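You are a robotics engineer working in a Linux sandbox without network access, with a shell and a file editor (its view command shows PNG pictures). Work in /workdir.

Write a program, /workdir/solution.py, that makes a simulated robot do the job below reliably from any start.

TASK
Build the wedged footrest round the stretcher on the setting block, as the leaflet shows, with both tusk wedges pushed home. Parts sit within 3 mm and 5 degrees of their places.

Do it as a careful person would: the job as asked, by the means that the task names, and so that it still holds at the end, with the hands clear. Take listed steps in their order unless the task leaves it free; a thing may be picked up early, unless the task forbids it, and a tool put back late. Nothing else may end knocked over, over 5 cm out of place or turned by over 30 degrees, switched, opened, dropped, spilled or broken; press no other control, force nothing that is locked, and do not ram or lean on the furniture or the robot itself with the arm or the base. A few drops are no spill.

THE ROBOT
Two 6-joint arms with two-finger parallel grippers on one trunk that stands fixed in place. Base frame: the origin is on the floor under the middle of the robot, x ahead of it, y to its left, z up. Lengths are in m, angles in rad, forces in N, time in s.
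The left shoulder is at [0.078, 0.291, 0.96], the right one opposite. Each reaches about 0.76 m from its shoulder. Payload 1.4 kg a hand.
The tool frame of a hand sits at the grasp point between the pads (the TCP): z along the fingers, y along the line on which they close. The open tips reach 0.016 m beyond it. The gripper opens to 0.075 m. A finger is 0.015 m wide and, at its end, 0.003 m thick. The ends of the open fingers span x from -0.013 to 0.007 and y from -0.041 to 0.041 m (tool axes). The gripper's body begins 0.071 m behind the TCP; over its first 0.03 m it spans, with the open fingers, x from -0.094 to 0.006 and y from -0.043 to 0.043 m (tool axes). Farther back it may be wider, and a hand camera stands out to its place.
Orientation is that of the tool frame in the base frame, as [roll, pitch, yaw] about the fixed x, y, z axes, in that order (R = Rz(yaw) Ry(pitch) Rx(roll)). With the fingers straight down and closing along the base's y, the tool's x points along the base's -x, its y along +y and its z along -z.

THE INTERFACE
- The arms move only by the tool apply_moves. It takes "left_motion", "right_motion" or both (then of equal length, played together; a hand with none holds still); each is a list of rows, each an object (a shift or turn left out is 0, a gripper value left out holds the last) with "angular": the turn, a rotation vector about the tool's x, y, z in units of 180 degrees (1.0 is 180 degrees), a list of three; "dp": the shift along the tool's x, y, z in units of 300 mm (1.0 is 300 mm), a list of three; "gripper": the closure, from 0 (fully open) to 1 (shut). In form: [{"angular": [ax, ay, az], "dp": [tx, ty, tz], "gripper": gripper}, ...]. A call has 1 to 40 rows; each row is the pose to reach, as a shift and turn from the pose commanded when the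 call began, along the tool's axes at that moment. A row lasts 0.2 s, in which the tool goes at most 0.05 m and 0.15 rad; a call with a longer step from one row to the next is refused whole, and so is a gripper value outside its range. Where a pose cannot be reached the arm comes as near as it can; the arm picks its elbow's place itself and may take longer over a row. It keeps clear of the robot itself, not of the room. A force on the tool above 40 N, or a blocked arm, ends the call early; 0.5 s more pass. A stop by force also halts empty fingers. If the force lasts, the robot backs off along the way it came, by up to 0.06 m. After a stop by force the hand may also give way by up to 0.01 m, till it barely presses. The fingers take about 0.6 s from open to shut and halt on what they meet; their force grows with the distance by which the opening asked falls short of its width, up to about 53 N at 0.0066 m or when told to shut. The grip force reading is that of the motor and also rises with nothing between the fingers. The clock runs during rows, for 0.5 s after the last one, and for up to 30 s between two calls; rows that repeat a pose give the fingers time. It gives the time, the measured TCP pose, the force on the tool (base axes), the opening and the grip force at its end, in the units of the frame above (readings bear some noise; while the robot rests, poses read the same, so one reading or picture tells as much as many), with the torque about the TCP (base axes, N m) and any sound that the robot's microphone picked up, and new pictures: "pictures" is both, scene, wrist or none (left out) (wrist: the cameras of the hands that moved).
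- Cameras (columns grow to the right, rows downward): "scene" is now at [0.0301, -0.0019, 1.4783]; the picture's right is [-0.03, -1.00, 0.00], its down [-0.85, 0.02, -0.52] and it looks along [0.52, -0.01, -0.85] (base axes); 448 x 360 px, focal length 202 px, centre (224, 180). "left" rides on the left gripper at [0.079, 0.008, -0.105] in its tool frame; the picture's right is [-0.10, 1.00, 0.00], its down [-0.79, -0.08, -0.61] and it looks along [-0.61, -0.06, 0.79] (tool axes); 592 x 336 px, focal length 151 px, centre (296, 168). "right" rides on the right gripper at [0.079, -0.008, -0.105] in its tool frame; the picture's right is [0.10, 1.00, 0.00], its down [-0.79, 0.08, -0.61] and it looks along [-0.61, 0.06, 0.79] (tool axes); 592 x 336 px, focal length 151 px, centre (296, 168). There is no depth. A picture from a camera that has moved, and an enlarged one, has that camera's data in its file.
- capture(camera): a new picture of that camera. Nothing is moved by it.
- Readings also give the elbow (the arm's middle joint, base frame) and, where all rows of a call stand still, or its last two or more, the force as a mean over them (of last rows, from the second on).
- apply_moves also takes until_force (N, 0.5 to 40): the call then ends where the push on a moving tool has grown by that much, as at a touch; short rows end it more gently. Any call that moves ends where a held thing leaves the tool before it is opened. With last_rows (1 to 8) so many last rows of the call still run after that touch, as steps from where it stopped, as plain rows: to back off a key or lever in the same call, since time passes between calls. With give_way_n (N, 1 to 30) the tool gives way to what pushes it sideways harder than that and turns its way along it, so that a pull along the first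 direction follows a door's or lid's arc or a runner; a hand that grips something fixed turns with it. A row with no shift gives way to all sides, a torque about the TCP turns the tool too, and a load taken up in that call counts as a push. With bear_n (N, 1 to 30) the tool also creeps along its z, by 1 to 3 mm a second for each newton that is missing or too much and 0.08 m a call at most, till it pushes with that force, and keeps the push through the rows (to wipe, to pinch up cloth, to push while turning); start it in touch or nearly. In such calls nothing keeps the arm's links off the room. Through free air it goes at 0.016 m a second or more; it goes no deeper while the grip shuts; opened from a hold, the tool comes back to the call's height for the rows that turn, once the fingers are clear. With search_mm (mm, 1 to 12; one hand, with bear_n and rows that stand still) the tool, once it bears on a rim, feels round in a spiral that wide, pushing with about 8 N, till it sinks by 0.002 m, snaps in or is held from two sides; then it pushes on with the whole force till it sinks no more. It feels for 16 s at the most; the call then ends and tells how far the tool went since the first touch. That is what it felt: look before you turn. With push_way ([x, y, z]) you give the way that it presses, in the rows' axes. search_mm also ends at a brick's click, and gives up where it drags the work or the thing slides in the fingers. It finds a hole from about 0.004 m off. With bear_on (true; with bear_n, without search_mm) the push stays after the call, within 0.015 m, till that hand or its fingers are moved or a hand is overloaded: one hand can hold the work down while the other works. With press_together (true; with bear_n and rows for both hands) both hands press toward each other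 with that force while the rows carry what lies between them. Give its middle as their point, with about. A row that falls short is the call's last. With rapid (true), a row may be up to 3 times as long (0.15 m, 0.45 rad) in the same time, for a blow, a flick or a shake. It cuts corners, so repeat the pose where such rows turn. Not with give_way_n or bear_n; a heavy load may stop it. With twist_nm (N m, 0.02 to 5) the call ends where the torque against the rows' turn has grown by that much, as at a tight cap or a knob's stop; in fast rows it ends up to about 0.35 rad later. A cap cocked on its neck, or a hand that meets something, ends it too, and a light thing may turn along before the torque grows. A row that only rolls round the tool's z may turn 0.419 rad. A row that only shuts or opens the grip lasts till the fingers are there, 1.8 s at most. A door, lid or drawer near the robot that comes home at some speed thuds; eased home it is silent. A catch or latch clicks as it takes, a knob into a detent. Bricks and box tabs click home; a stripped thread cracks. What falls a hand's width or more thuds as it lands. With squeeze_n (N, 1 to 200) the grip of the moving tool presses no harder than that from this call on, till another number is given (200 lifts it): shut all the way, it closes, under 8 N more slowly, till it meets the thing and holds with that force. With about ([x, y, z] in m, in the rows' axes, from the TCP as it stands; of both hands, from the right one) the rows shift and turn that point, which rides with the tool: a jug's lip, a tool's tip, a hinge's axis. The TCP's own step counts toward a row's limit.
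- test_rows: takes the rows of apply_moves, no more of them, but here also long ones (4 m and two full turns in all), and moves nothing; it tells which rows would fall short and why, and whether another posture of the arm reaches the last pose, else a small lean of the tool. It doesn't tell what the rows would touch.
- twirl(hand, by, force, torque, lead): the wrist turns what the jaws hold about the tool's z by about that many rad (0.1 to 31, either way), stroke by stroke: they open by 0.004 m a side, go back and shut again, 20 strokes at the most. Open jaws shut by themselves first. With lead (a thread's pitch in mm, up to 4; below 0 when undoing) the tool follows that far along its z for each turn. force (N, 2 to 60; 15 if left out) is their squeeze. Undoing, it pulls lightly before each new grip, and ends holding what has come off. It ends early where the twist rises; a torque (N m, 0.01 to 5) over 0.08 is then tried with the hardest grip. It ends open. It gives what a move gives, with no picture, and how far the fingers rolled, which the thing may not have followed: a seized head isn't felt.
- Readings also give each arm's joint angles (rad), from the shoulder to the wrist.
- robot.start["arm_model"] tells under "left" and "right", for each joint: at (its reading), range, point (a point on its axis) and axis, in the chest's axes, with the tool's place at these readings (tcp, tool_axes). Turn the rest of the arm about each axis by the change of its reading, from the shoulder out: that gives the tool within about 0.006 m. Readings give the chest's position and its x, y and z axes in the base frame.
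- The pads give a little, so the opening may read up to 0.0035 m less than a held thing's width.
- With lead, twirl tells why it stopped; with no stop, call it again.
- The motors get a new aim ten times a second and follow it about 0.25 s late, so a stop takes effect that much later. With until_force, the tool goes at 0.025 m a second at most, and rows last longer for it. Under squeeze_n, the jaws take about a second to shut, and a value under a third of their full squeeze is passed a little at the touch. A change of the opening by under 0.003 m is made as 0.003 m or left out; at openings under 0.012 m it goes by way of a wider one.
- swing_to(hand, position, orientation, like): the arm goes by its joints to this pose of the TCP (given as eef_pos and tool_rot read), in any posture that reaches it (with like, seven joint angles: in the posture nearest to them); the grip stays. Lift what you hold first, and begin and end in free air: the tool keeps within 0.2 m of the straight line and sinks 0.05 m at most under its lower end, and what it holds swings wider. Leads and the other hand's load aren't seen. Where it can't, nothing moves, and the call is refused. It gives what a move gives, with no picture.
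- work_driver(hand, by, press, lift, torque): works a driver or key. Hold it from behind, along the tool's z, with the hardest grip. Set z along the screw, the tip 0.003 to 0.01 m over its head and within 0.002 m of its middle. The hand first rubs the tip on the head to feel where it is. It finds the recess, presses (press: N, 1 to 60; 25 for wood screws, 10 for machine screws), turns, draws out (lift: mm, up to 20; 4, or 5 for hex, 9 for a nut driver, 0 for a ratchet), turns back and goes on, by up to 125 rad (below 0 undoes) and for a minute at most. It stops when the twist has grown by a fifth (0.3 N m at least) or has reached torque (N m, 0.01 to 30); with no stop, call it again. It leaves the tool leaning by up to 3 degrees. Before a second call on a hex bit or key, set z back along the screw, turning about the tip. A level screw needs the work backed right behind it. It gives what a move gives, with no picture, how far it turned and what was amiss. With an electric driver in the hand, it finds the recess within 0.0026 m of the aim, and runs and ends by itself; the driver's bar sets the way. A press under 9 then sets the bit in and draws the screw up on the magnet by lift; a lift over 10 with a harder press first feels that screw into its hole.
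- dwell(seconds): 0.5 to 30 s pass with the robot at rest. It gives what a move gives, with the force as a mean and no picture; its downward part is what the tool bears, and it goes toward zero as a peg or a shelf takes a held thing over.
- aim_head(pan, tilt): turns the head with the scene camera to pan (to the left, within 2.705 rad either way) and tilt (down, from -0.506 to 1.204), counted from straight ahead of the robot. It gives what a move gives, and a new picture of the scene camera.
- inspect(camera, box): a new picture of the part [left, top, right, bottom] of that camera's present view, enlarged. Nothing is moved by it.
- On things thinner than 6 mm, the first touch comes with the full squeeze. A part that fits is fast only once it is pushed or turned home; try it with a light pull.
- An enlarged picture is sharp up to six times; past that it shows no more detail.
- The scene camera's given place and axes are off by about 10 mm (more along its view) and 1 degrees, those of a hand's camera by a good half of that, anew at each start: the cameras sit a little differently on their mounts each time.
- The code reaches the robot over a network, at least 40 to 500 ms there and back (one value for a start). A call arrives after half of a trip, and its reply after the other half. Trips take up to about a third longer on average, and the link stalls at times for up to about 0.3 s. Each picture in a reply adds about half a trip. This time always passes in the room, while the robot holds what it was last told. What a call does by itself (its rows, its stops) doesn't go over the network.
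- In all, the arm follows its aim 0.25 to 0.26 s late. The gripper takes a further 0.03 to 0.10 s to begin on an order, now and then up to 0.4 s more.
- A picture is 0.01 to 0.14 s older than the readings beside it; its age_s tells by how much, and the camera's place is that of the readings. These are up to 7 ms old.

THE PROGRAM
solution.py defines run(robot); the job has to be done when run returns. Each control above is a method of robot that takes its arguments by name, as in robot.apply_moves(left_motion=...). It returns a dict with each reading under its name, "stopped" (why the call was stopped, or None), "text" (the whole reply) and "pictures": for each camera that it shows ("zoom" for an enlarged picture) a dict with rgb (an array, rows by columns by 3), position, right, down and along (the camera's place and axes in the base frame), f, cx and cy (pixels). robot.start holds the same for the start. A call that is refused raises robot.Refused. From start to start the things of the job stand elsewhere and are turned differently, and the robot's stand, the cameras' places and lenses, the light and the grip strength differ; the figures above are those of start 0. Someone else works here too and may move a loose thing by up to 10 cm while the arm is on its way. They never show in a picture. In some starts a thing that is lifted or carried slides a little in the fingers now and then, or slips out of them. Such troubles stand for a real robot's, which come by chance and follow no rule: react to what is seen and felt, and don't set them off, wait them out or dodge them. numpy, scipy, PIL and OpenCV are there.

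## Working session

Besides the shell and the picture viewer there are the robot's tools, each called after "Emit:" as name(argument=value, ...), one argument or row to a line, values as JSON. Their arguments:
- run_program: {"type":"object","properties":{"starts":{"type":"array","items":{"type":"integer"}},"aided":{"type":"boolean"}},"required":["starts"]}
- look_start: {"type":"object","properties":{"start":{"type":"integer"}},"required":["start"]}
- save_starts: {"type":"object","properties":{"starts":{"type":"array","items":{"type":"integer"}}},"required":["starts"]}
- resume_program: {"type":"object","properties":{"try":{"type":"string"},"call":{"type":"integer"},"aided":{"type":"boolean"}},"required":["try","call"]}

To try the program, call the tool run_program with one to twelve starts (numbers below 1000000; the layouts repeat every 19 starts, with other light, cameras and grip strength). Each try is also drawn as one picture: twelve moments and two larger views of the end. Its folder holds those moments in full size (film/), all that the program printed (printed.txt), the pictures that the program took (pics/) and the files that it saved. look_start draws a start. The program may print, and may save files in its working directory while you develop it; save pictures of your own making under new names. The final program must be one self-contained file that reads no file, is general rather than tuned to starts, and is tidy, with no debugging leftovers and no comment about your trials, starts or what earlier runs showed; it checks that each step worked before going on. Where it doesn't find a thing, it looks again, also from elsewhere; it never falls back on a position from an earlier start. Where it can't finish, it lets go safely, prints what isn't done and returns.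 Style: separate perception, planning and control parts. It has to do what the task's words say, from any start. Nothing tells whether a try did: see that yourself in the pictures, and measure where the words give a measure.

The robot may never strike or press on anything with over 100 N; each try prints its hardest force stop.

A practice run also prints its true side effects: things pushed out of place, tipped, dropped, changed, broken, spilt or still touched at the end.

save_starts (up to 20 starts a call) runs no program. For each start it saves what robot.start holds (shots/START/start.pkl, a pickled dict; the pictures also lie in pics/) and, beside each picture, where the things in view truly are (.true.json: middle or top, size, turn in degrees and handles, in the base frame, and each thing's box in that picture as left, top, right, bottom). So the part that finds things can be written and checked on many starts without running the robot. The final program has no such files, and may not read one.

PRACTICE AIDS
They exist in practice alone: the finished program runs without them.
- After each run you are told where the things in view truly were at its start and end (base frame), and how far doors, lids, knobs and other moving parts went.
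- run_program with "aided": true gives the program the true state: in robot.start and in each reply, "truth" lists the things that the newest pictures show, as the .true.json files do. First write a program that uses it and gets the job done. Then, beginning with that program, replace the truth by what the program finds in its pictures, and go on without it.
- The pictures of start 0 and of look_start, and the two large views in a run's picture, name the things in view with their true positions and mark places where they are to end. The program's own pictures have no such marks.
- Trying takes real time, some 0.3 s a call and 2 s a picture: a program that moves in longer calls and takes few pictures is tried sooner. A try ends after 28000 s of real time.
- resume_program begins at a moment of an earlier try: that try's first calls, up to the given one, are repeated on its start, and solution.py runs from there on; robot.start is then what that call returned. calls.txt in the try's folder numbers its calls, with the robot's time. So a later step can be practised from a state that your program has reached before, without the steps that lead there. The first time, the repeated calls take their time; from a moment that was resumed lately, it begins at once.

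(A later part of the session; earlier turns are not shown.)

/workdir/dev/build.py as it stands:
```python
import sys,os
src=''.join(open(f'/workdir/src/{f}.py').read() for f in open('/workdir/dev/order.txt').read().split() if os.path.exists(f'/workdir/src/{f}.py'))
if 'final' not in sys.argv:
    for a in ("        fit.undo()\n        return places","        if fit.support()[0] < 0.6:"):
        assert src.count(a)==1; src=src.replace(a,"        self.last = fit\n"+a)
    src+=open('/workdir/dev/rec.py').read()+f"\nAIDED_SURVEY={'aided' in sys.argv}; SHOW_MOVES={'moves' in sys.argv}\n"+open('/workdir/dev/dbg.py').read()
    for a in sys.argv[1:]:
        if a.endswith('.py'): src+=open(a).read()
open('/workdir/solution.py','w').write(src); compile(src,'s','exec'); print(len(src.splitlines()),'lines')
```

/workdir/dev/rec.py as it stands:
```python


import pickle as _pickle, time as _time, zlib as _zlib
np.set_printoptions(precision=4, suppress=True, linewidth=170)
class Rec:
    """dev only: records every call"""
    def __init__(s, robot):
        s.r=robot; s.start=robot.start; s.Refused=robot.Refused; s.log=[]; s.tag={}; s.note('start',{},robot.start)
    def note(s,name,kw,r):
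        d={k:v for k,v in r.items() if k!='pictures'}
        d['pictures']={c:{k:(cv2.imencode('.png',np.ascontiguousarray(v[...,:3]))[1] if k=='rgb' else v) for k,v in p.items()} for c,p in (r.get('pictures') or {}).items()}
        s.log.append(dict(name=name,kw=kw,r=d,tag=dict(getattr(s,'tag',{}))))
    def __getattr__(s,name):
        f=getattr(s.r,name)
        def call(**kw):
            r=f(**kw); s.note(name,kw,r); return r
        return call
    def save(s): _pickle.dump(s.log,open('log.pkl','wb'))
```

```bash
cd /workdir && cp -r src dev/src_ctx14c && python3 dev/build.py final && python3 -m py_compile solution.py && wc solution.py && grep -n -i -E "truth|open\(|pickle|_G\b|dbg|debug|start [0-9]|trial" solution.py | head -20; awk 'length>130' solution.py | wc -l; cp solution.py dev/final_050.py; diff dev/final_044.py solution.py | head -300
```

```text
2685 lines
  2685  16557 141729 solution.py
890:        trials = []
899:                    trials.append((share * min(1, points / 60), part.kind, part.local))
900:        for share, kind, place in sorted(trials, key=lambda trial: -trial[0]):
929:    group, trials = [thing for thing in things if thing.rides_on(part)], [(0, 0, part.kind, NOWHERE)]
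936:            trials.append((fit.merit(), fit.support()[0], kind, part.local))
937:    merit, share, kind, place = max(trials, key=lambda trial: trial[0])
0
1021c1021,1024
<         """Later parts hide those that have passed their check, so these get leeway; a seated tread vouches for those under it."""
---
>         """Whether a part sits well in the seat.
> 
>         Later parts hide those that have passed their check, so these get leeway; a seated tread vouches for those under it.
>         """
1562a1566
> HOME = 0.7 * MM
1941c1945,1946
<             self.rig.move({arm: shifted(arm.hand.world, (tool(gates[0] + 8 * MM) - arm.hand.world)[2, 3] * Z)}, 4 * MM, shake=0.6)
---
>             rise = (tool(gates[0] + 8 * MM) - arm.hand.world)[2, 3]
>             self.rig.move({arm: shifted(arm.hand.world, rise * Z)}, 4 * MM, shake=0.6)
1949c1954
<             if self.bench.height_in(seat) < 0.7 * MM:
---
>             if self.bench.height_in(seat) < HOME:
1953c1958,1961
<         """If the footrest has crept along its block, draw it back by the held part; again, if it has sprung back."""
---
>         """If the footrest has crept along its block, draw it back by the held part.
> 
>         Under its treads it racks before it slides, and that loosens the wedges; so a tread is only drawn gently.
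>         """
1955,1957c1963,1971
<         for bearable, short in np.array([(1.1, 0.7), (1.3, 0.2)]) * MM:
<             astray = self.eyes.along_block([stretcher])[0]
<             if abs(astray) < bearable:
---
>         bearable, hardest = (1.6 * MM, 2.6) if arm.held.kind is TREAD else (1.1 * MM, 5.6)
>         astray = self.eyes.along_block([stretcher])[0]
>         if abs(astray) < bearable:
>             return
>         way = -np.sign(astray)
>         tool = shifted(arm.hand.world, way * min(abs(astray), 2 * MM) * axis)
>         for force in np.arange(1, hardest, 0.3):
>             self.rig.move({arm: tool}, 5 * MM, HELD, {arm: way * force * axis}, shake=0.8)
>             if way * self.eyes.along_block([stretcher])[0] > -0.7 * MM:
1959,1964c1973
<             way, tool = -np.sign(astray), shifted(arm.hand.world, -astray * axis)
<             for force in np.arange(1, 7, 0.3):
<                 self.rig.move({arm: tool}, 5 * MM, HELD, {arm: way * force * axis}, shake=0.8)
<                 if way * self.eyes.along_block([stretcher])[0] > -short:
<                     break
<             self.rig.move({arm: tool}, 5 * MM, HELD, shake=0.8)
---
>         self.rig.move({arm: tool}, 5 * MM, HELD, shake=0.8)
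2011c2020
<         if self.bench.height_in(seat) > 1 * MM:
---
>         if self.bench.height_in(seat) > HOME:
2375c2384
<             ways = (tools[chosen] @ stand_in.local @ grip)[:, None] @ np.array([pose(-back * Z) for back in (0, 0.03, BACK_OFF)])
---
>             ways = (tools[chosen] @ stand_in.local @ grip)[:, None] @ [pose(-back * Z) for back in (0, 0.03, BACK_OFF)]
2614a2624,2630
>     def tighten(self):
>         """Press down the wedges that are not quite home, where the fingertips get at them."""
>         for seat in SEATS:
>             if seat[0] is WEDGE and self.bench.occupant(seat) and self.bench.height_in(seat) > 1.4 * HOME:
>                 with contextlib.suppress(NoWay):
>                     self.skills.press(seat, *self.planner.plan_press(seat))
> 
2620a2637,2638
>         if seat[0] is TREAD and not (afresh or bench.fitted(TREAD)):
>             self.tighten()
2625c2643
<         if not bench.is_done(seat) or (seat[0] is WEDGE and bench.height_in(seat) > 1.2 * MM):
---
>         if not bench.is_done(seat):
2626a2645,2646
>         elif seat[0] is WEDGE:
>             self.tighten()
```

Emit:
run_program(
  starts=[228,229,230,231,232,233,234,235],
)

```text
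start 228: the program ran to its end; ended at 1241 s after 814 calls; force stops 0; side effects: none; picture: runs/050_start228/film.png
truly, at the start (base frame, m): leg board middle [0.512, 0.18, 0.8], turned -86.0 degrees; tusk wedge middle [0.395, 0.027, 0.777], turned -81.0 degrees; notched rail middle [0.507, -0.302, 0.756], turned 4.0 degrees; tread board middle [0.503, 0.277, 0.749], turned -5.0 degrees; leg board middle [0.6, -0.232, 0.8], turned -74.0 degrees; tusk wedge middle [0.43, -0.194, 0.777], turned -81.0 degrees; notched rail middle [0.499, -0.423, 0.756], turned 148.0 degrees; tread board middle [0.491, 0.414, 0.749], turned -4.0 degrees; walnut peg middle [0.401, -0.015, 0.766], turned -81.0 degrees; walnut peg middle [0.409, -0.059, 0.766], turned -81.0 degrees; walnut peg middle [0.416, -0.102, 0.766], turned -81.0 degrees; walnut peg middle [0.423, -0.145, 0.766], turned -81.0 degrees; peg holder middle [0.412, -0.08, 0.749], turned -81.0 degrees; tenoned stretcher middle [0.551, 0.0, 0.799], turned -90.0 degrees
truly, at the end (base frame, m): leg board middle [0.55, 0.101, 0.8], turned -90.0 degrees; tusk wedge middle [0.55, 0.119, 0.805], turned 90.0 degrees; notched rail middle [0.499, 0.001, 0.844], turned 90.0 degrees; tread board middle [0.515, 0.0, 0.869], turned -90.0 degrees; leg board middle [0.551, -0.099, 0.8], turned -90.0 degrees; tusk wedge middle [0.551, -0.117, 0.805], turned -90.0 degrees; notched rail middle [0.602, 0.001, 0.844], turned -90.0 degrees; tread board middle [0.586, 0.001, 0.869], turned -90.0 degrees; walnut peg middle [0.515, 0.101, 0.858], turned -34.0 degrees; walnut peg middle [0.585, 0.101, 0.858], turned -146.0 degrees; walnut peg middle [0.586, -0.099, 0.858], turned -79.0 degrees; walnut peg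 middle [0.516, -0.099, 0.858], turned -169.0 degrees; star knob middle [0.446, -0.56, 0.752], turned 90.0 degrees; seat slat middle [0.499, -0.633, 0.75], turned 1.0 degrees; star knob middle [0.526, -0.56, 0.752], turned 90.0 degrees
Trouble: stopped in row 5 (left hand): the held thing left the tool; the commanded pose is now the measured one
Trouble: stopped in row 6 (right hand): the held thing left the tool; the commanded pose is now the measured one
The footrest is built.

start 229: the program ran to its end; ended at 934 s after 608 calls; force stops 0; side effects: none; picture: runs/050_start229/film.png
truly, at the start (base frame, m): leg board middle [0.429, 0.239, 0.8], turned -106.0 degrees; tusk wedge middle [0.338, 0.046, 0.777], turned -95.0 degrees; notched rail middle [0.359, -0.359, 0.756], turned 162.0 degrees; tread board middle [0.41, 0.338, 0.749], turned -3.0 degrees; leg board middle [0.473, -0.19, 0.8], turned -69.0 degrees; tusk wedge middle [0.32, -0.177, 0.777], turned -95.0 degrees; notched rail middle [0.344, -0.264, 0.756], turned 8.0 degrees; tread board middle [0.375, 0.437, 0.749], turned 8.0 degrees; walnut peg middle [0.335, 0.003, 0.766], turned -95.0 degrees; walnut peg middle [0.331, -0.041, 0.766], turned -95.0 degrees; walnut peg middle [0.327, -0.085, 0.766], turned -95.0 degrees; walnut peg middle [0.324, -0.128, 0.766], turned -95.0 degrees; peg holder middle [0.329, -0.063, 0.749], turned -95.0 degrees; tenoned stretcher middle [0.451, 0.05, 0.799], turned -90.0 degrees
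truly, at the end (base frame, m): leg board middle [0.45, 0.151, 0.8], turned -90.0 degrees; tusk wedge middle [0.45, 0.169, 0.805], turned 90.0 degrees; notched rail middle [0.502, 0.051, 0.844], turned -90.0 degrees; tread board middle [0.416, 0.05, 0.869], turned -90.0 degrees; leg board middle [0.45, -0.049, 0.8], turned -90.0 degrees; tusk wedge middle [0.451, -0.067, 0.805], turned -90.0 degrees; notched rail middle [0.398, 0.051, 0.844], turned 90.0 degrees; tread board middle [0.485, 0.051, 0.869], turned -90.0 degrees; walnut peg middle [0.415, 0.151, 0.858], turned -45.0 degrees; walnut peg middle [0.415, -0.049, 0.858], turned 122.0 degrees; walnut peg middle [0.485, 0.151, 0.858], turned -34.0 degrees; walnut peg middle [0.485, -0.049, 0.858], turned -48.0 degrees; star knob middle [0.346, -0.51, 0.752], turned 90.0 degrees; seat slat middle [0.399, -0.583, 0.75], turned 1.0 degrees; star knob middle [0.426, -0.51, 0.752], turned 90.0 degrees; seat slat middle [0.396, -0.654, 0.75], turned 0.0 degrees
The footrest is built.

start 230: the simulator could not run this start; take another

start 231: the program ran to its end; ended at 1571 s after 883 calls; force stops 0; side effects: none; picture: runs/050_start231/film.png
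truly, at the start (base frame, m): leg board middle [0.567, 0.029, 0.8], turned -94.0 degrees; tusk wedge middle [0.391, 0.024, 0.777], turned -82.0 degrees; notched rail middle [0.389, -0.435, 0.756], turned 59.0 degrees; tread board middle [0.481, 0.113, 0.749], turned -5.0 degrees; leg board middle [0.563, -0.381, 0.8], turned -80.0 degrees; tusk wedge middle [0.424, -0.198, 0.777], turned -82.0 degrees; notched rail middle [0.609, -0.158, 0.756], turned 101.0 degrees; tread board middle [0.5, 0.25, 0.749], turned 6.0 degrees; walnut peg middle [0.397, -0.019, 0.766], turned -82.0 degrees; walnut peg middle [0.41, -0.106, 0.766], turned -82.0 degrees; walnut peg middle [0.416, -0.149, 0.766], turned -82.0 degrees; peg holder middle [0.407, -0.084, 0.749], turned -82.0 degrees; tenoned stretcher middle [0.551, -0.15, 0.799], turned -90.0 degrees
truly, at the end (base frame, m): leg board middle [0.552, -0.049, 0.8], turned -90.0 degrees; tusk wedge middle [0.552, -0.031, 0.805], turned 90.0 degrees; notched rail middle [0.603, -0.149, 0.844], turned 90.0 degrees; tread board middle [0.585, -0.148, 0.869], turned 89.0 degrees; leg board middle [0.55, -0.249, 0.8], turned -90.0 degrees; tusk wedge middle [0.55, -0.267, 0.805], turned -90.0 degrees; notched rail middle [0.499, -0.148, 0.844], turned 89.0 degrees; tread board middle [0.516, -0.149, 0.869], turned -90.0 degrees; walnut peg middle [0.515, -0.248, 0.858], turned -56.0 degrees; walnut peg middle [0.587, -0.049, 0.858], turned -35.0 degrees; walnut peg middle [0.585, -0.249, 0.858], turned -12.0 degrees; walnut peg middle [0.516, -0.048, 0.858], turned -41.0 degrees; star knob middle [0.446, -0.71, 0.752], turned 90.0 degrees
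The footrest is built.

start 232: the program ran to its end; ended at 1052 s after 661 calls; force stops 0; side effects: none; picture: runs/050_start232/film.png
truly, at the start (base frame, m): leg board middle [0.439, 0.296, 0.8], turned -100.0 degrees; tusk wedge middle [0.399, 0.211, 0.777], turned -99.0 degrees; notched rail middle [0.437, -0.225, 0.756], turned 165.0 degrees; tread board middle [0.421, 0.393, 0.749], turned -8.0 degrees; leg board middle [0.605, -0.113, 0.8], turned -61.0 degrees; tusk wedge middle [0.364, -0.01, 0.777], turned -99.0 degrees; notched rail middle [0.463, -0.335, 0.756], turned -173.0 degrees; tread board middle [0.437, 0.497, 0.749], turned 179.0 degrees; walnut peg middle [0.392, 0.168, 0.766], turned -99.0 degrees; walnut peg middle [0.385, 0.125, 0.766], turned -99.0 degrees; walnut peg middle [0.378, 0.081, 0.766], turned -99.0 degrees; walnut peg middle [0.371, 0.038, 0.766], turned -99.0 degrees; peg holder middle [0.382, 0.103, 0.749], turned -99.0 degrees; tenoned stretcher middle [0.501, 0.1, 0.799], turned -90.0 degrees
truly, at the end (base frame, m): leg board middle [0.502, 0.2, 0.8], turned -90.0 degrees; tusk wedge middle [0.5, -0.018, 0.805], turned -90.0 degrees; notched rail middle [0.553, 0.099, 0.844], turned 90.0 degrees; tread board middle [0.467, 0.099, 0.869], turned -91.0 degrees; leg board middle [0.501, 0.0, 0.8], turned -90.0 degrees; tusk wedge middle [0.502, 0.218, 0.805], turned 90.0 degrees; notched rail middle [0.45, 0.1, 0.844], turned -90.0 degrees; tread board middle [0.537, 0.099, 0.869], turned 90.0 degrees; walnut peg middle [0.467, 0.2, 0.858], turned -80.0 degrees; walnut peg middle [0.466, 0.0, 0.858], turned 172.0 degrees; walnut peg middle [0.537, 0.199, 0.858], turned -169.0 degrees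; walnut peg middle [0.536, -0.001, 0.858], turned -127.0 degrees; star knob middle [0.396, -0.46, 0.752], turned 90.0 degrees; seat slat middle [0.449, -0.533, 0.75], turned 1.0 degrees; seat slat middle [0.446, -0.604, 0.75], turned 0.0 degrees; star knob middle [0.476, -0.46, 0.752], turned 90.0 degrees
Trouble: the tread has been moved
The footrest is built.

start 233: the program ran to its end; ended at 1002 s after 658 calls; force stops 0; side effects: none; picture: runs/050_start233/film.png
truly, at the start (base frame, m): leg board middle [0.419, 0.233, 0.8], turned -88.0 degrees; tusk wedge middle [0.262, 0.087, 0.777], turned -77.0 degrees; notched rail middle [0.373, -0.253, 0.756], turned 11.0 degrees; tread board middle [0.49, 0.319, 0.749], turned -5.0 degrees; leg board middle [0.427, -0.135, 0.8], turned -79.0 degrees; tusk wedge middle [0.313, -0.131, 0.777], turned -77.0 degrees; notched rail middle [0.397, -0.389, 0.756], turned -169.0 degrees; tread board middle [0.525, 0.436, 0.749], turned 9.0 degrees; walnut peg middle [0.272, 0.045, 0.766], turned -77.0 degrees; walnut peg middle [0.282, 0.002, 0.766], turned -77.0 degrees; walnut peg middle [0.292, -0.041, 0.766], turned -77.0 degrees; walnut peg middle [0.302, -0.083, 0.766], turned -77.0 degrees; peg holder middle [0.287, -0.019, 0.749], turned -77.0 degrees; tenoned stretcher middle [0.451, 0.05, 0.799], turned -90.0 degrees
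truly, at the end (base frame, m): leg board middle [0.452, 0.151, 0.8], turned -90.0 degrees; tusk wedge middle [0.45, -0.067, 0.805], turned -90.0 degrees; notched rail middle [0.399, 0.052, 0.844], turned 89.0 degrees; tread board middle [0.417, 0.052, 0.869], turned -91.0 degrees; leg board middle [0.45, -0.049, 0.8], turned -90.0 degrees; tusk wedge middle [0.452, 0.169, 0.805], turned 90.0 degrees; notched rail middle [0.503, 0.051, 0.844], turned -91.0 degrees; tread board middle [0.486, 0.05, 0.869], turned -90.0 degrees; walnut peg middle [0.415, -0.048, 0.858], turned -104.0 degrees; walnut peg middle [0.417, 0.152, 0.858], turned -12.0 degrees; walnut peg middle [0.487, 0.151, 0.858], turned 2.0 degrees; walnut peg middle [0.485, -0.049, 0.858], turned -11.0 degrees; star knob middle [0.346, -0.51, 0.752], turned 90.0 degrees; seat slat middle [0.399, -0.583, 0.75], turned 1.0 degrees; seat slat middle [0.396, -0.654, 0.75], turned 0.0 degrees; star knob middle [0.426, -0.51, 0.752], turned 90.0 degrees
The footrest is built.

start 234: the program ran to its end; ended at 923 s after 573 calls; force stops 0; side effects: none; picture: runs/050_start234/film.png
truly, at the start (base frame, m): leg board middle [0.387, 0.146, 0.8], turned -89.0 degrees; tusk wedge middle [0.333, 0.079, 0.777], turned -122.0 degrees; notched rail middle [0.402, -0.345, 0.756], turned 17.0 degrees; tread board middle [0.338, 0.206, 0.749], turned 2.0 degrees; leg board middle [0.406, -0.252, 0.8], turned -87.0 degrees; tusk wedge middle [0.215, -0.111, 0.777], turned -122.0 degrees; notched rail middle [0.413, -0.469, 0.756], turned -177.0 degrees; tread board middle [0.347, 0.351, 0.749], turned 7.0 degrees; walnut peg middle [0.31, 0.043, 0.766], turned -122.0 degrees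; walnut peg middle [0.287, 0.005, 0.766], turned -122.0 degrees; walnut peg middle [0.263, -0.032, 0.766], turned -122.0 degrees; walnut peg middle [0.24, -0.069, 0.766], turned -122.0 degrees; tenoned stretcher middle [0.401, -0.05, 0.799], turned -90.0 degrees; peg holder middle [0.275, -0.013, 0.749], turned -122.0 degrees; leaflet middle [0.661, -0.052, 0.873], turned -75.0 degrees
truly, at the end (base frame, m): leg board middle [0.401, 0.05, 0.8], turned -90.0 degrees; tusk wedge middle [0.402, 0.068, 0.805], turned 90.0 degrees; notched rail middle [0.349, -0.05, 0.844], turned 90.0 degrees; tread board middle [0.367, -0.05, 0.869], turned -90.0 degrees; leg board middle [0.401, -0.149, 0.8], turned -90.0 degrees; tusk wedge middle [0.401, -0.167, 0.805], turned -90.0 degrees; notched rail middle [0.453, -0.05, 0.844], turned -90.0 degrees; tread board middle [0.436, -0.05, 0.869], turned -90.0 degrees; walnut peg middle [0.367, 0.05, 0.858], turned -42.0 degrees; walnut peg middle [0.366, -0.15, 0.858], turned 122.0 degrees; walnut peg middle [0.436, -0.15, 0.858], turned -178.0 degrees; walnut peg middle [0.437, 0.05, 0.858], turned -55.0 degrees; star knob middle [0.296, -0.61, 0.752], turned 90.0 degrees; star knob middle [0.376, -0.61, 0.752], turned 90.0 degrees; seat slat middle [0.349, -0.683, 0.75], turned 1.0 degrees; seat slat middle [0.346, -0.754, 0.75], turned 0.0 degrees
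The footrest is built.

start 235: the program ran to its end; ended at 1137 s after 721 calls; force stops 0; side effects: none; picture: runs/050_start235/film.png
truly, at the start (base frame, m): leg board middle [0.452, 0.23, 0.8], turned -98.0 degrees; tusk wedge middle [0.382, -0.003, 0.777], turned -101.0 degrees; notched rail middle [0.446, -0.275, 0.756], turned 0.0 degrees; tread board middle [0.415, 0.344, 0.749], turned 20.0 degrees; leg board middle [0.555, -0.211, 0.8], turned -98.0 degrees; tusk wedge middle [0.339, -0.223, 0.777], turned -101.0 degrees; notched rail middle [0.519, -0.409, 0.756], turned 47.0 degrees; tread board middle [0.528, 0.113, 0.749], turned 5.0 degrees; walnut peg middle [0.374, -0.046, 0.766], turned -101.0 degrees; walnut peg middle [0.365, -0.089, 0.766], turned -101.0 degrees; walnut peg middle [0.357, -0.132, 0.766], turned -101.0 degrees; walnut peg middle [0.348, -0.175, 0.766], turned -101.0 degrees; peg holder middle [0.361, -0.11, 0.749], turned -101.0 degrees; tenoned stretcher middle [0.501, 0.0, 0.799], turned -90.0 degrees
truly, at the end (base frame, m): leg board middle [0.5, 0.101, 0.8], turned 90.0 degrees; tusk wedge middle [0.5, 0.119, 0.805], turned 90.0 degrees; notched rail middle [0.552, 0.001, 0.844], turned 90.0 degrees; tread board middle [0.536, 0.001, 0.869], turned -89.0 degrees; leg board middle [0.501, -0.099, 0.8], turned -90.0 degrees; tusk wedge middle [0.502, -0.117, 0.805], turned -90.0 degrees; notched rail middle [0.449, 0.001, 0.844], turned 90.0 degrees; tread board middle [0.465, 0.0, 0.869], turned -89.0 degrees; walnut peg middle [0.465, 0.101, 0.858], turned -57.0 degrees; walnut peg middle [0.534, 0.101, 0.858], turned -123.0 degrees; walnut peg middle [0.537, -0.099, 0.858], turned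 -55.0 degrees; walnut peg middle [0.466, -0.099, 0.858], turned -8.0 degrees; star knob middle [0.396, -0.56, 0.752], turned 90.0 degrees; seat slat middle [0.449, -0.633, 0.75], turned 1.0 degrees; star knob middle [0.476, -0.56, 0.752], turned 90.0 degrees; seat slat middle [0.446, -0.704, 0.75], turned 0.0 degrees
The footrest is built.
```

View /workdir/runs/050_start228/film.png

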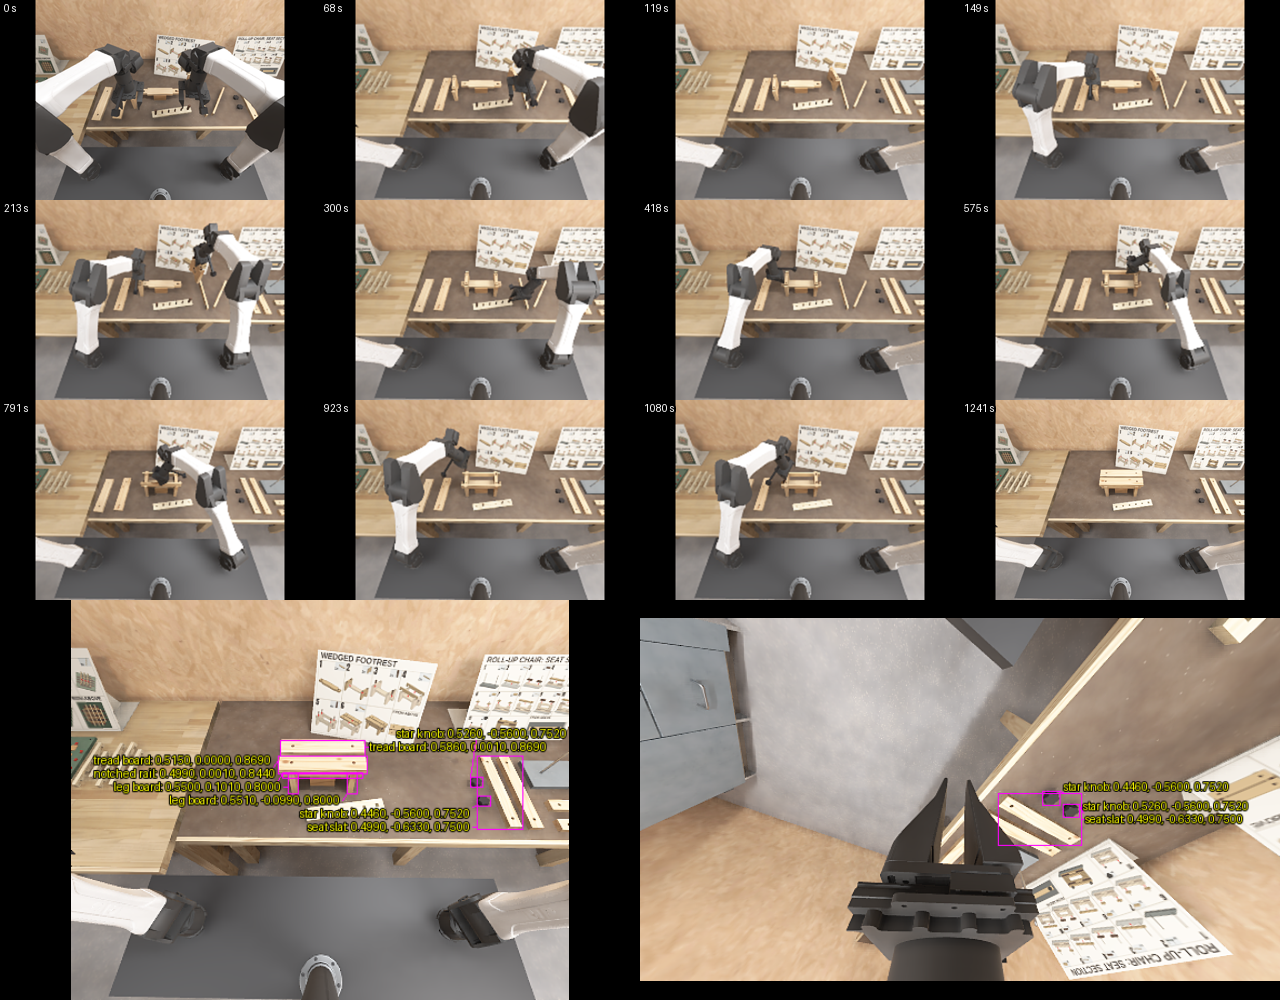

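```bash
cd /workdir; ls runs/050_start228; grep -n -i -E "left the tool|thud|sound" runs/050_start228/calls.txt | head; wc -l runs/050_start228/calls.txt; cat runs/050_start228/printed.txt | head -20
```

```text
calls.txt
film
film.png
pics
printed.txt
solution.py
814 runs/050_start228/calls.txt
Trouble: stopped in row 5 (left hand): the held thing left the tool; the commanded pose is now the measured one
Trouble: stopped in row 6 (right hand): the held thing left the tool; the commanded pose is now the measured one
The footrest is built.
```

```bash
cd /workdir && head -5 runs/050_start228/calls.txt | cut -c1-250; ls runs/050_start228/pics | wc -l; grep -n -i -E "stop" runs/050_start228/calls.txt | cut -c1-250 | head
```

```text
1 0.1 s inspect
2 0.8 s inspect
3 2.1 s swing_to
4 3.0 s swing_to
5 6.4 s apply_moves
430
```

Emit:
run_program(
  starts=[236,237,238,239,240,241,242,243],
)

```text
start 236: the program ran to its end; ended at 887 s after 623 calls; force stops 0; side effects: none; picture: runs/051_start236/film.png
truly, at the start (base frame, m): leg board middle [0.443, 0.186, 0.8], turned -100.0 degrees; tusk wedge middle [0.324, 0.057, 0.777], turned -88.0 degrees; notched rail middle [0.418, -0.244, 0.756], turned 9.0 degrees; tread board middle [0.423, 0.255, 0.749], turned 0.0 degrees; leg board middle [0.466, -0.184, 0.8], turned -91.0 degrees; tusk wedge middle [0.333, -0.166, 0.777], turned -88.0 degrees; notched rail middle [0.626, -0.427, 0.756], turned 86.0 degrees; tread board middle [0.414, 0.345, 0.749], turned -5.0 degrees; walnut peg middle [0.325, 0.014, 0.766], turned -88.0 degrees; walnut peg middle [0.327, -0.03, 0.766], turned -88.0 degrees; walnut peg middle [0.329, -0.074, 0.766], turned -88.0 degrees; walnut peg middle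 [0.331, -0.118, 0.766], turned -88.0 degrees; peg holder middle [0.328, -0.052, 0.749], turned -88.0 degrees; tenoned stretcher middle [0.501, 0.0, 0.799], turned -90.0 degrees
truly, at the end (base frame, m): leg board middle [0.501, 0.101, 0.8], turned -90.0 degrees; tusk wedge middle [0.501, 0.119, 0.805], turned 90.0 degrees; notched rail middle [0.553, 0.001, 0.844], turned 90.0 degrees; tread board middle [0.466, 0.0, 0.869], turned -90.0 degrees; leg board middle [0.501, -0.099, 0.8], turned -90.0 degrees; tusk wedge middle [0.501, -0.117, 0.805], turned -90.0 degrees; notched rail middle [0.449, 0.001, 0.844], turned -90.0 degrees; tread board middle [0.536, 0.0, 0.869], turned -90.0 degrees; walnut peg middle [0.536, 0.101, 0.858], turned -100.0 degrees; walnut peg middle [0.466, -0.099, 0.858], turned -34.0 degrees; walnut peg middle [0.536, -0.099, 0.858], turned -56.0 degrees; walnut peg middle [0.465, 0.101, 0.858], turned -125.0 degrees; star knob middle [0.396, -0.56, 0.752], turned 90.0 degrees; seat slat middle [0.449, -0.633, 0.75], turned 1.0 degrees; star knob middle [0.476, -0.56, 0.752], turned 90.0 degrees; seat slat middle [0.446, -0.704, 0.75], turned 0.0 degrees
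The footrest is built.

start 237: the program ran to its end; ended at 992 s after 688 calls; force stops 0; side effects: none; picture: runs/051_start237/film.png
truly, at the start (base frame, m): leg board middle [0.534, 0.11, 0.8], turned -105.0 degrees; tusk wedge middle [0.262, 0.001, 0.777], turned -64.0 degrees; notched rail middle [0.379, -0.371, 0.756], turned -12.0 degrees; tread board middle [0.402, 0.19, 0.749], turned 0.0 degrees; leg board middle [0.497, -0.28, 0.8], turned -98.0 degrees; tusk wedge middle [0.362, -0.2, 0.777], turned -64.0 degrees; notched rail middle [0.423, -0.528, 0.756], turned 21.0 degrees; tread board middle [0.475, 0.292, 0.749], turned -11.0 degrees; walnut peg middle [0.281, -0.038, 0.766], turned -64.0 degrees; walnut peg middle [0.301, -0.077, 0.766], turned -64.0 degrees; walnut peg middle [0.32, -0.117, 0.766], turned -64.0 degrees; walnut peg middle [0.34, -0.156, 0.766], turned -64.0 degrees; peg holder middle [0.311, -0.097, 0.749], turned -64.0 degrees; tenoned stretcher middle [0.451, -0.1, 0.799], turned -90.0 degrees
truly, at the end (base frame, m): leg board middle [0.45, 0.0, 0.8], turned -89.0 degrees; tusk wedge middle [0.452, -0.217, 0.805], turned -89.0 degrees; notched rail middle [0.399, -0.1, 0.844], turned 91.0 degrees; tread board middle [0.486, -0.099, 0.869], turned 90.0 degrees; leg board middle [0.452, -0.199, 0.8], turned -89.0 degrees; tusk wedge middle [0.449, 0.018, 0.805], turned 91.0 degrees; notched rail middle [0.503, -0.099, 0.844], turned 91.0 degrees; tread board middle [0.417, -0.1, 0.869], turned -89.0 degrees; walnut peg middle [0.417, -0.2, 0.858], turned -123.0 degrees; walnut peg middle [0.487, -0.199, 0.858], turned -124.0 degrees; walnut peg middle [0.415, 0.0, 0.858], turned -166.0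 degrees; walnut peg middle [0.485, 0.001, 0.858], turned -10.0 degrees; star knob middle [0.346, -0.66, 0.752], turned 90.0 degrees; star knob middle [0.426, -0.66, 0.752], turned 90.0 degrees; seat slat middle [0.399, -0.733, 0.75], turned 1.0 degrees; seat slat middle [0.396, -0.804, 0.75], turned 0.0 degrees
Trouble: stopped in row 5 (right hand): the held thing left the tool; the commanded pose is now the measured one
The footrest is built.

start 238: the program ran to its end; ended at 957 s after 563 calls; force stops 0; side effects: none; picture: runs/051_start238/film.png
truly, at the start (base frame, m): leg board middle [0.445, 0.198, 0.8], turned -90.0 degrees; tusk wedge middle [0.384, 0.122, 0.777], turned -117.0 degrees; notched rail middle [0.35, -0.309, 0.756], turned -9.0 degrees; tread board middle [0.376, 0.279, 0.749], turned -2.0 degrees; leg board middle [0.496, -0.204, 0.8], turned -94.0 degrees; tusk wedge middle [0.281, -0.077, 0.777], turned -117.0 degrees; notched rail middle [0.527, -0.419, 0.756], turned 160.0 degrees; tread board middle [0.443, 0.405, 0.749], turned -11.0 degrees; walnut peg middle [0.364, 0.084, 0.766], turned -117.0 degrees; walnut peg middle [0.344, 0.045, 0.766], turned -117.0 degrees; walnut peg middle [0.324, 0.006, 0.766], turned -117.0 degrees; walnut peg middle [0.303, -0.034, 0.766], turned -117.0 degrees; peg holder middle [0.334, 0.025, 0.749], turned -117.0 degrees; tenoned stretcher middle [0.451, 0.0, 0.799], turned -90.0 degrees
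truly, at the end (base frame, m): leg board middle [0.452, 0.101, 0.8], turned -91.0 degrees; tusk wedge middle [0.453, 0.119, 0.805], turned 89.0 degrees; notched rail middle [0.399, 0.002, 0.844], turned 89.0 degrees; tread board middle [0.416, 0.001, 0.869], turned -91.0 degrees; leg board middle [0.45, -0.099, 0.8], turned -91.0 degrees; tusk wedge middle [0.45, -0.117, 0.805], turned -91.0 degrees; notched rail middle [0.503, 0.0, 0.844], turned -91.0 degrees; tread board middle [0.486, 0.0, 0.869], turned -91.0 degrees; walnut peg middle [0.417, 0.101, 0.858], turned -59.0 degrees; walnut peg middle [0.485, -0.1, 0.858], turned -80.0 degrees; walnut peg middle [0.415, -0.099, 0.858], turned 168.0 degrees; walnut peg middle [0.487, 0.1, 0.858], turned -121.0 degrees; star knob middle [0.346, -0.56, 0.752], turned 90.0 degrees; seat slat middle [0.399, -0.633, 0.75], turned 1.0 degrees; star knob middle [0.426, -0.56, 0.752], turned 90.0 degrees; seat slat middle [0.396, -0.704, 0.75], turned 0.0 degrees
The footrest is built.

start 239: the program ran to its end; ended at 1014 s after 671 calls; force stops 0; side effects: none; picture: runs/051_start239/film.png
truly, at the start (base frame, m): leg board middle [0.371, 0.199, 0.8], turned -88.0 degrees; tusk wedge middle [0.385, 0.146, 0.777], turned -91.0 degrees; notched rail middle [0.514, -0.402, 0.756], turned 20.0 degrees; tread board middle [0.467, 0.332, 0.749], turned -10.0 degrees; leg board middle [0.41, -0.175, 0.8], turned -62.0 degrees; tusk wedge middle [0.381, -0.078, 0.777], turned -91.0 degrees; notched rail middle [0.409, -0.276, 0.756], turned 175.0 degrees; tread board middle [0.515, 0.433, 0.749], turned 179.0 degrees; walnut peg middle [0.384, 0.103, 0.766], turned -91.0 degrees; walnut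 peg middle [0.383, 0.059, 0.766], turned -91.0 degrees; walnut peg middle [0.383, 0.015, 0.766], turned -91.0 degrees; walnut peg middle [0.382, -0.029, 0.766], turned -91.0 degrees; peg holder middle [0.383, 0.037, 0.749], turned -91.0 degrees; tenoned stretcher middle [0.501, 0.05, 0.799], turned -90.0 degrees
truly, at the end (base frame, m): leg board middle [0.502, 0.151, 0.8], turned -90.0 degrees; tusk wedge middle [0.502, 0.169, 0.806], turned 90.0 degrees; notched rail middle [0.553, 0.051, 0.844], turned 90.0 degrees; tread board middle [0.537, 0.05, 0.869], turned -90.0 degrees; leg board middle [0.501, -0.049, 0.8], turned -90.0 degrees; tusk wedge middle [0.501, -0.067, 0.805], turned -90.0 degrees; notched rail middle [0.45, 0.051, 0.844], turned -90.0 degrees; tread board middle [0.467, 0.05, 0.869], turned 90.0 degrees; walnut peg middle [0.466, -0.049, 0.858], turned -102.0 degrees; walnut peg middle [0.537, 0.151, 0.858], turned -101.0 degrees; walnut peg middle [0.536, -0.049, 0.858], turned -56.0 degrees; walnut peg middle [0.467, 0.151, 0.858], turned -11.0 degrees; star knob middle [0.396, -0.51, 0.752], turned 90.0 degrees; seat slat middle [0.449, -0.583, 0.75], turned 1.0 degrees; seat slat middle [0.446, -0.654, 0.75], turned 0.0 degrees; star knob middle [0.476, -0.51, 0.752], turned 90.0 degrees
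Trouble: the fingers do not get down to the peg
The footrest is built.

start 240: the program ran to its end; ended at 1459 s after 783 calls; force stops 0; side effects: none; picture: runs/051_start240/film.png
truly, at the start (base frame, m): leg board middle [0.654, 0.176, 0.8], turned -86.0 degrees; tusk wedge middle [0.389, 0.174, 0.777], turned -93.0 degrees; notched rail middle [0.465, -0.028, 0.756], turned -91.0 degrees; tread board middle [0.491, 0.293, 0.749], turned 0.0 degrees; leg board middle [0.555, -0.235, 0.8], turned -52.0 degrees; tusk wedge middle [0.377, -0.049, 0.777], turned -93.0 degrees; notched rail middle [0.479, -0.382, 0.756], turned -153.0 degrees; tread board middle [0.563, 0.37, 0.749], turned 0.0 degrees; walnut peg middle [0.387, 0.131, 0.766], turned -93.0 degrees; walnut peg middle [0.385, 0.087, 0.766], turned -93.0 degrees; walnut peg middle [0.382, 0.043, 0.766], turned -93.0 degrees; walnut peg middle [0.38, -0.001, 0.766], turned -93.0 degrees; peg holder middle [0.383, 0.065, 0.749], turned -93.0 degrees; tenoned stretcher middle [0.551, 0.0, 0.799], turned -90.0 degrees
truly, at the end (base frame, m): leg board middle [0.551, 0.101, 0.8], turned -90.0 degrees; tusk wedge middle [0.551, -0.117, 0.805], turned -90.0 degrees; notched rail middle [0.499, 0.001, 0.844], turned -90.0 degrees; tread board middle [0.587, 0.001, 0.869], turned -90.0 degrees; leg board middle [0.551, -0.099, 0.8], turned -90.0 degrees; tusk wedge middle [0.551, 0.119, 0.805], turned 90.0 degrees; notched rail middle [0.603, 0.001, 0.844], turned -90.0 degrees; tread board middle [0.516, 0.0, 0.869], turned -89.0 degrees; walnut peg middle [0.516, 0.101, 0.858], turned -55.0 degrees; walnut peg middle [0.586, 0.101, 0.858], turned -34.0 degrees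; walnut peg middle [0.517, -0.099, 0.858], turned -100.0 degrees; walnut peg middle [0.586, -0.099, 0.858], turned -79.0 degrees; star knob middle [0.446, -0.56, 0.752], turned 90.0 degrees; seat slat middle [0.499, -0.633, 0.75], turned 1.0 degrees; star knob middle [0.526, -0.56, 0.752], turned 90.0 degrees
Trouble: the tread is not where it was
The footrest is built.

start 241: the program ran to its end; ended at 1123 s after 743 calls; force stops 0; side effects: none; picture: runs/051_start241/film.png
truly, at the start (base frame, m): leg board middle [0.423, 0.247, 0.8], turned -76.0 degrees; tusk wedge middle [0.335, 0.138, 0.777], turned -70.0 degrees; notched rail middle [0.415, -0.243, 0.756], turned -8.0 degrees; tread board middle [0.446, 0.322, 0.749], turned 0.0 degrees; leg board middle [0.555, -0.164, 0.8], turned -74.0 degrees; tusk wedge middle [0.412, -0.073, 0.777], turned -70.0 degrees; notched rail middle [0.495, -0.321, 0.756], turned 180.0 degrees; tread board middle [0.453, 0.442, 0.749], turned -9.0 degrees; walnut peg middle [0.349, 0.097, 0.766], turned -70.0 degrees; walnut peg middle [0.365, 0.056, 0.766], turned -70.0 degrees; walnut peg middle [0.38, 0.015, 0.766], turned -70.0 degrees; walnut peg middle [0.395, -0.027, 0.766], turned -70.0 degrees; peg holder middle [0.372, 0.035, 0.749], turned -70.0 degrees; tenoned stretcher middle [0.501, 0.05, 0.799], turned -90.0 degrees
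truly, at the end (base frame, m): leg board middle [0.5, 0.151, 0.8], turned -89.0 degrees; tusk wedge middle [0.502, -0.067, 0.805], turned -89.0 degrees; notched rail middle [0.449, 0.05, 0.844], turned 91.0 degrees; tread board middle [0.467, 0.051, 0.869], turned -89.0 degrees; leg board middle [0.502, -0.049, 0.8], turned -89.0 degrees; tusk wedge middle [0.5, 0.169, 0.805], turned 91.0 degrees; notched rail middle [0.553, 0.051, 0.844], turned -89.0 degrees; tread board middle [0.536, 0.05, 0.869], turned -89.0 degrees; walnut peg middle [0.535, 0.151, 0.858], turned -39.0 degrees; walnut peg middle [0.467, -0.049, 0.858], turned -78.0 degrees; walnut peg middle [0.537, -0.049, 0.858], turned -39.0 degrees; walnut peg middle [0.465, 0.151, 0.858], turned 169.0 degrees; star knob middle [0.396, -0.51, 0.752], turned 90.0 degrees; seat slat middle [0.449, -0.583, 0.75], turned 1.0 degrees; seat slat middle [0.446, -0.654, 0.75], turned 0.0 degrees; star knob middle [0.476, -0.51, 0.752], turned 90.0 degrees
The footrest is built.

start 242: the program ran to its end; ended at 1012 s after 651 calls; force stops 0; side effects: none; picture: runs/051_start242/film.png
truly, at the start (base frame, m): leg board middle [0.599, 0.147, 0.8], turned -84.0 degrees; tusk wedge middle [0.348, 0.065, 0.777], turned -91.0 degrees; notched rail middle [0.454, 0.012, 0.756], turned 95.0 degrees; tread board middle [0.449, 0.229, 0.749], turned 3.0 degrees; leg board middle [0.508, -0.287, 0.8], turned -57.0 degrees; tusk wedge middle [0.342, -0.159, 0.777], turned -91.0 degrees; notched rail middle [0.509, -0.391, 0.756], turned 1.0 degrees; tread board middle [0.484, 0.32, 0.749], turned -5.0 degrees; walnut peg middle [0.347, 0.022, 0.766], turned -91.0 degrees; walnut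 peg middle [0.346, -0.022, 0.766], turned -91.0 degrees; walnut peg middle [0.345, -0.066, 0.766], turned -91.0 degrees; walnut peg middle [0.343, -0.11, 0.766], turned -91.0 degrees; peg holder middle [0.345, -0.044, 0.749], turned -91.0 degrees; tenoned stretcher middle [0.551, -0.05, 0.799], turned -90.0 degrees
truly, at the end (base frame, m): leg board middle [0.55, 0.05, 0.8], turned -90.0 degrees; tusk wedge middle [0.55, 0.068, 0.805], turned 90.0 degrees; notched rail middle [0.499, -0.05, 0.844], turned 90.0 degrees; tread board middle [0.515, -0.051, 0.869], turned -90.0 degrees; leg board middle [0.551, -0.15, 0.8], turned -90.0 degrees; tusk wedge middle [0.551, -0.168, 0.805], turned -90.0 degrees; notched rail middle [0.602, -0.05, 0.844], turned 90.0 degrees; tread board middle [0.586, -0.05, 0.869], turned -90.0 degrees; walnut peg middle [0.515, 0.05, 0.858], turned -130.0 degrees; walnut peg middle [0.585, 0.05, 0.858], turned -124.0 degrees; walnut peg middle [0.586, -0.15, 0.858], turned -56.0 degrees; walnut peg middle [0.516, -0.15, 0.858], turned -34.0 degrees; star knob middle [0.446, -0.61, 0.752], turned 90.0 degrees; seat slat middle [0.499, -0.683, 0.75], turned 1.0 degrees
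The footrest is built.

start 243: the program ran to its end; ended at 830 s after 564 calls; force stops 0; side effects: none; picture: runs/051_start243/film.png
truly, at the start (base frame, m): leg board middle [0.519, 0.177, 0.8], turned -89.0 degrees; tusk wedge middle [0.332, 0.007, 0.777], turned -91.0 degrees; notched rail middle [0.35, -0.447, 0.756], turned -18.0 degrees; tread board middle [0.381, 0.265, 0.749], turned -175.0 degrees; leg board middle [0.464, -0.257, 0.8], turned -84.0 degrees; tusk wedge middle [0.328, -0.217, 0.777], turned -91.0 degrees; notched rail middle [0.431, -0.331, 0.756], turned -12.0 degrees; tread board middle [0.436, 0.366, 0.749], turned -5.0 degrees; walnut peg middle [0.331, -0.036, 0.766], turned -91.0 degrees; walnut peg middle [0.331, -0.08, 0.766], turned -91.0 degrees; walnut peg middle [0.33, -0.124, 0.766], turned -91.0 degrees; walnut peg middle [0.329, -0.168, 0.766], turned -91.0 degrees; peg holder middle [0.33, -0.102, 0.749], turned -91.0 degrees; tenoned stretcher middle [0.451, -0.05, 0.799], turned -90.0 degrees
truly, at the end (base frame, m): leg board middle [0.452, 0.05, 0.8], turned -90.0 degrees; tusk wedge middle [0.451, 0.068, 0.805], turned 90.0 degrees; notched rail middle [0.503, -0.05, 0.844], turned 90.0 degrees; tread board middle [0.417, -0.05, 0.869], turned 90.0 degrees; leg board middle [0.451, -0.15, 0.8], turned -90.0 degrees; tusk wedge middle [0.451, -0.168, 0.805], turned -90.0 degrees; notched rail middle [0.399, -0.05, 0.844], turned 90.0 degrees; tread board middle [0.486, -0.051, 0.869], turned -90.0 degrees; walnut peg middle [0.486, 0.05, 0.858], turned -169.0 degrees; walnut peg middle [0.486, -0.15, 0.858], turned -79.0 degrees; walnut peg middle [0.416, 0.05, 0.858], turned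 -79.0 degrees; walnut peg middle [0.416, -0.15, 0.858], turned 169.0 degrees; star knob middle [0.346, -0.61, 0.752], turned 90.0 degrees; seat slat middle [0.399, -0.683, 0.75], turned 1.0 degrees; star knob middle [0.426, -0.61, 0.752], turned 90.0 degrees; seat slat middle [0.396, -0.754, 0.75], turned 0.0 degrees
The footrest is built.
```

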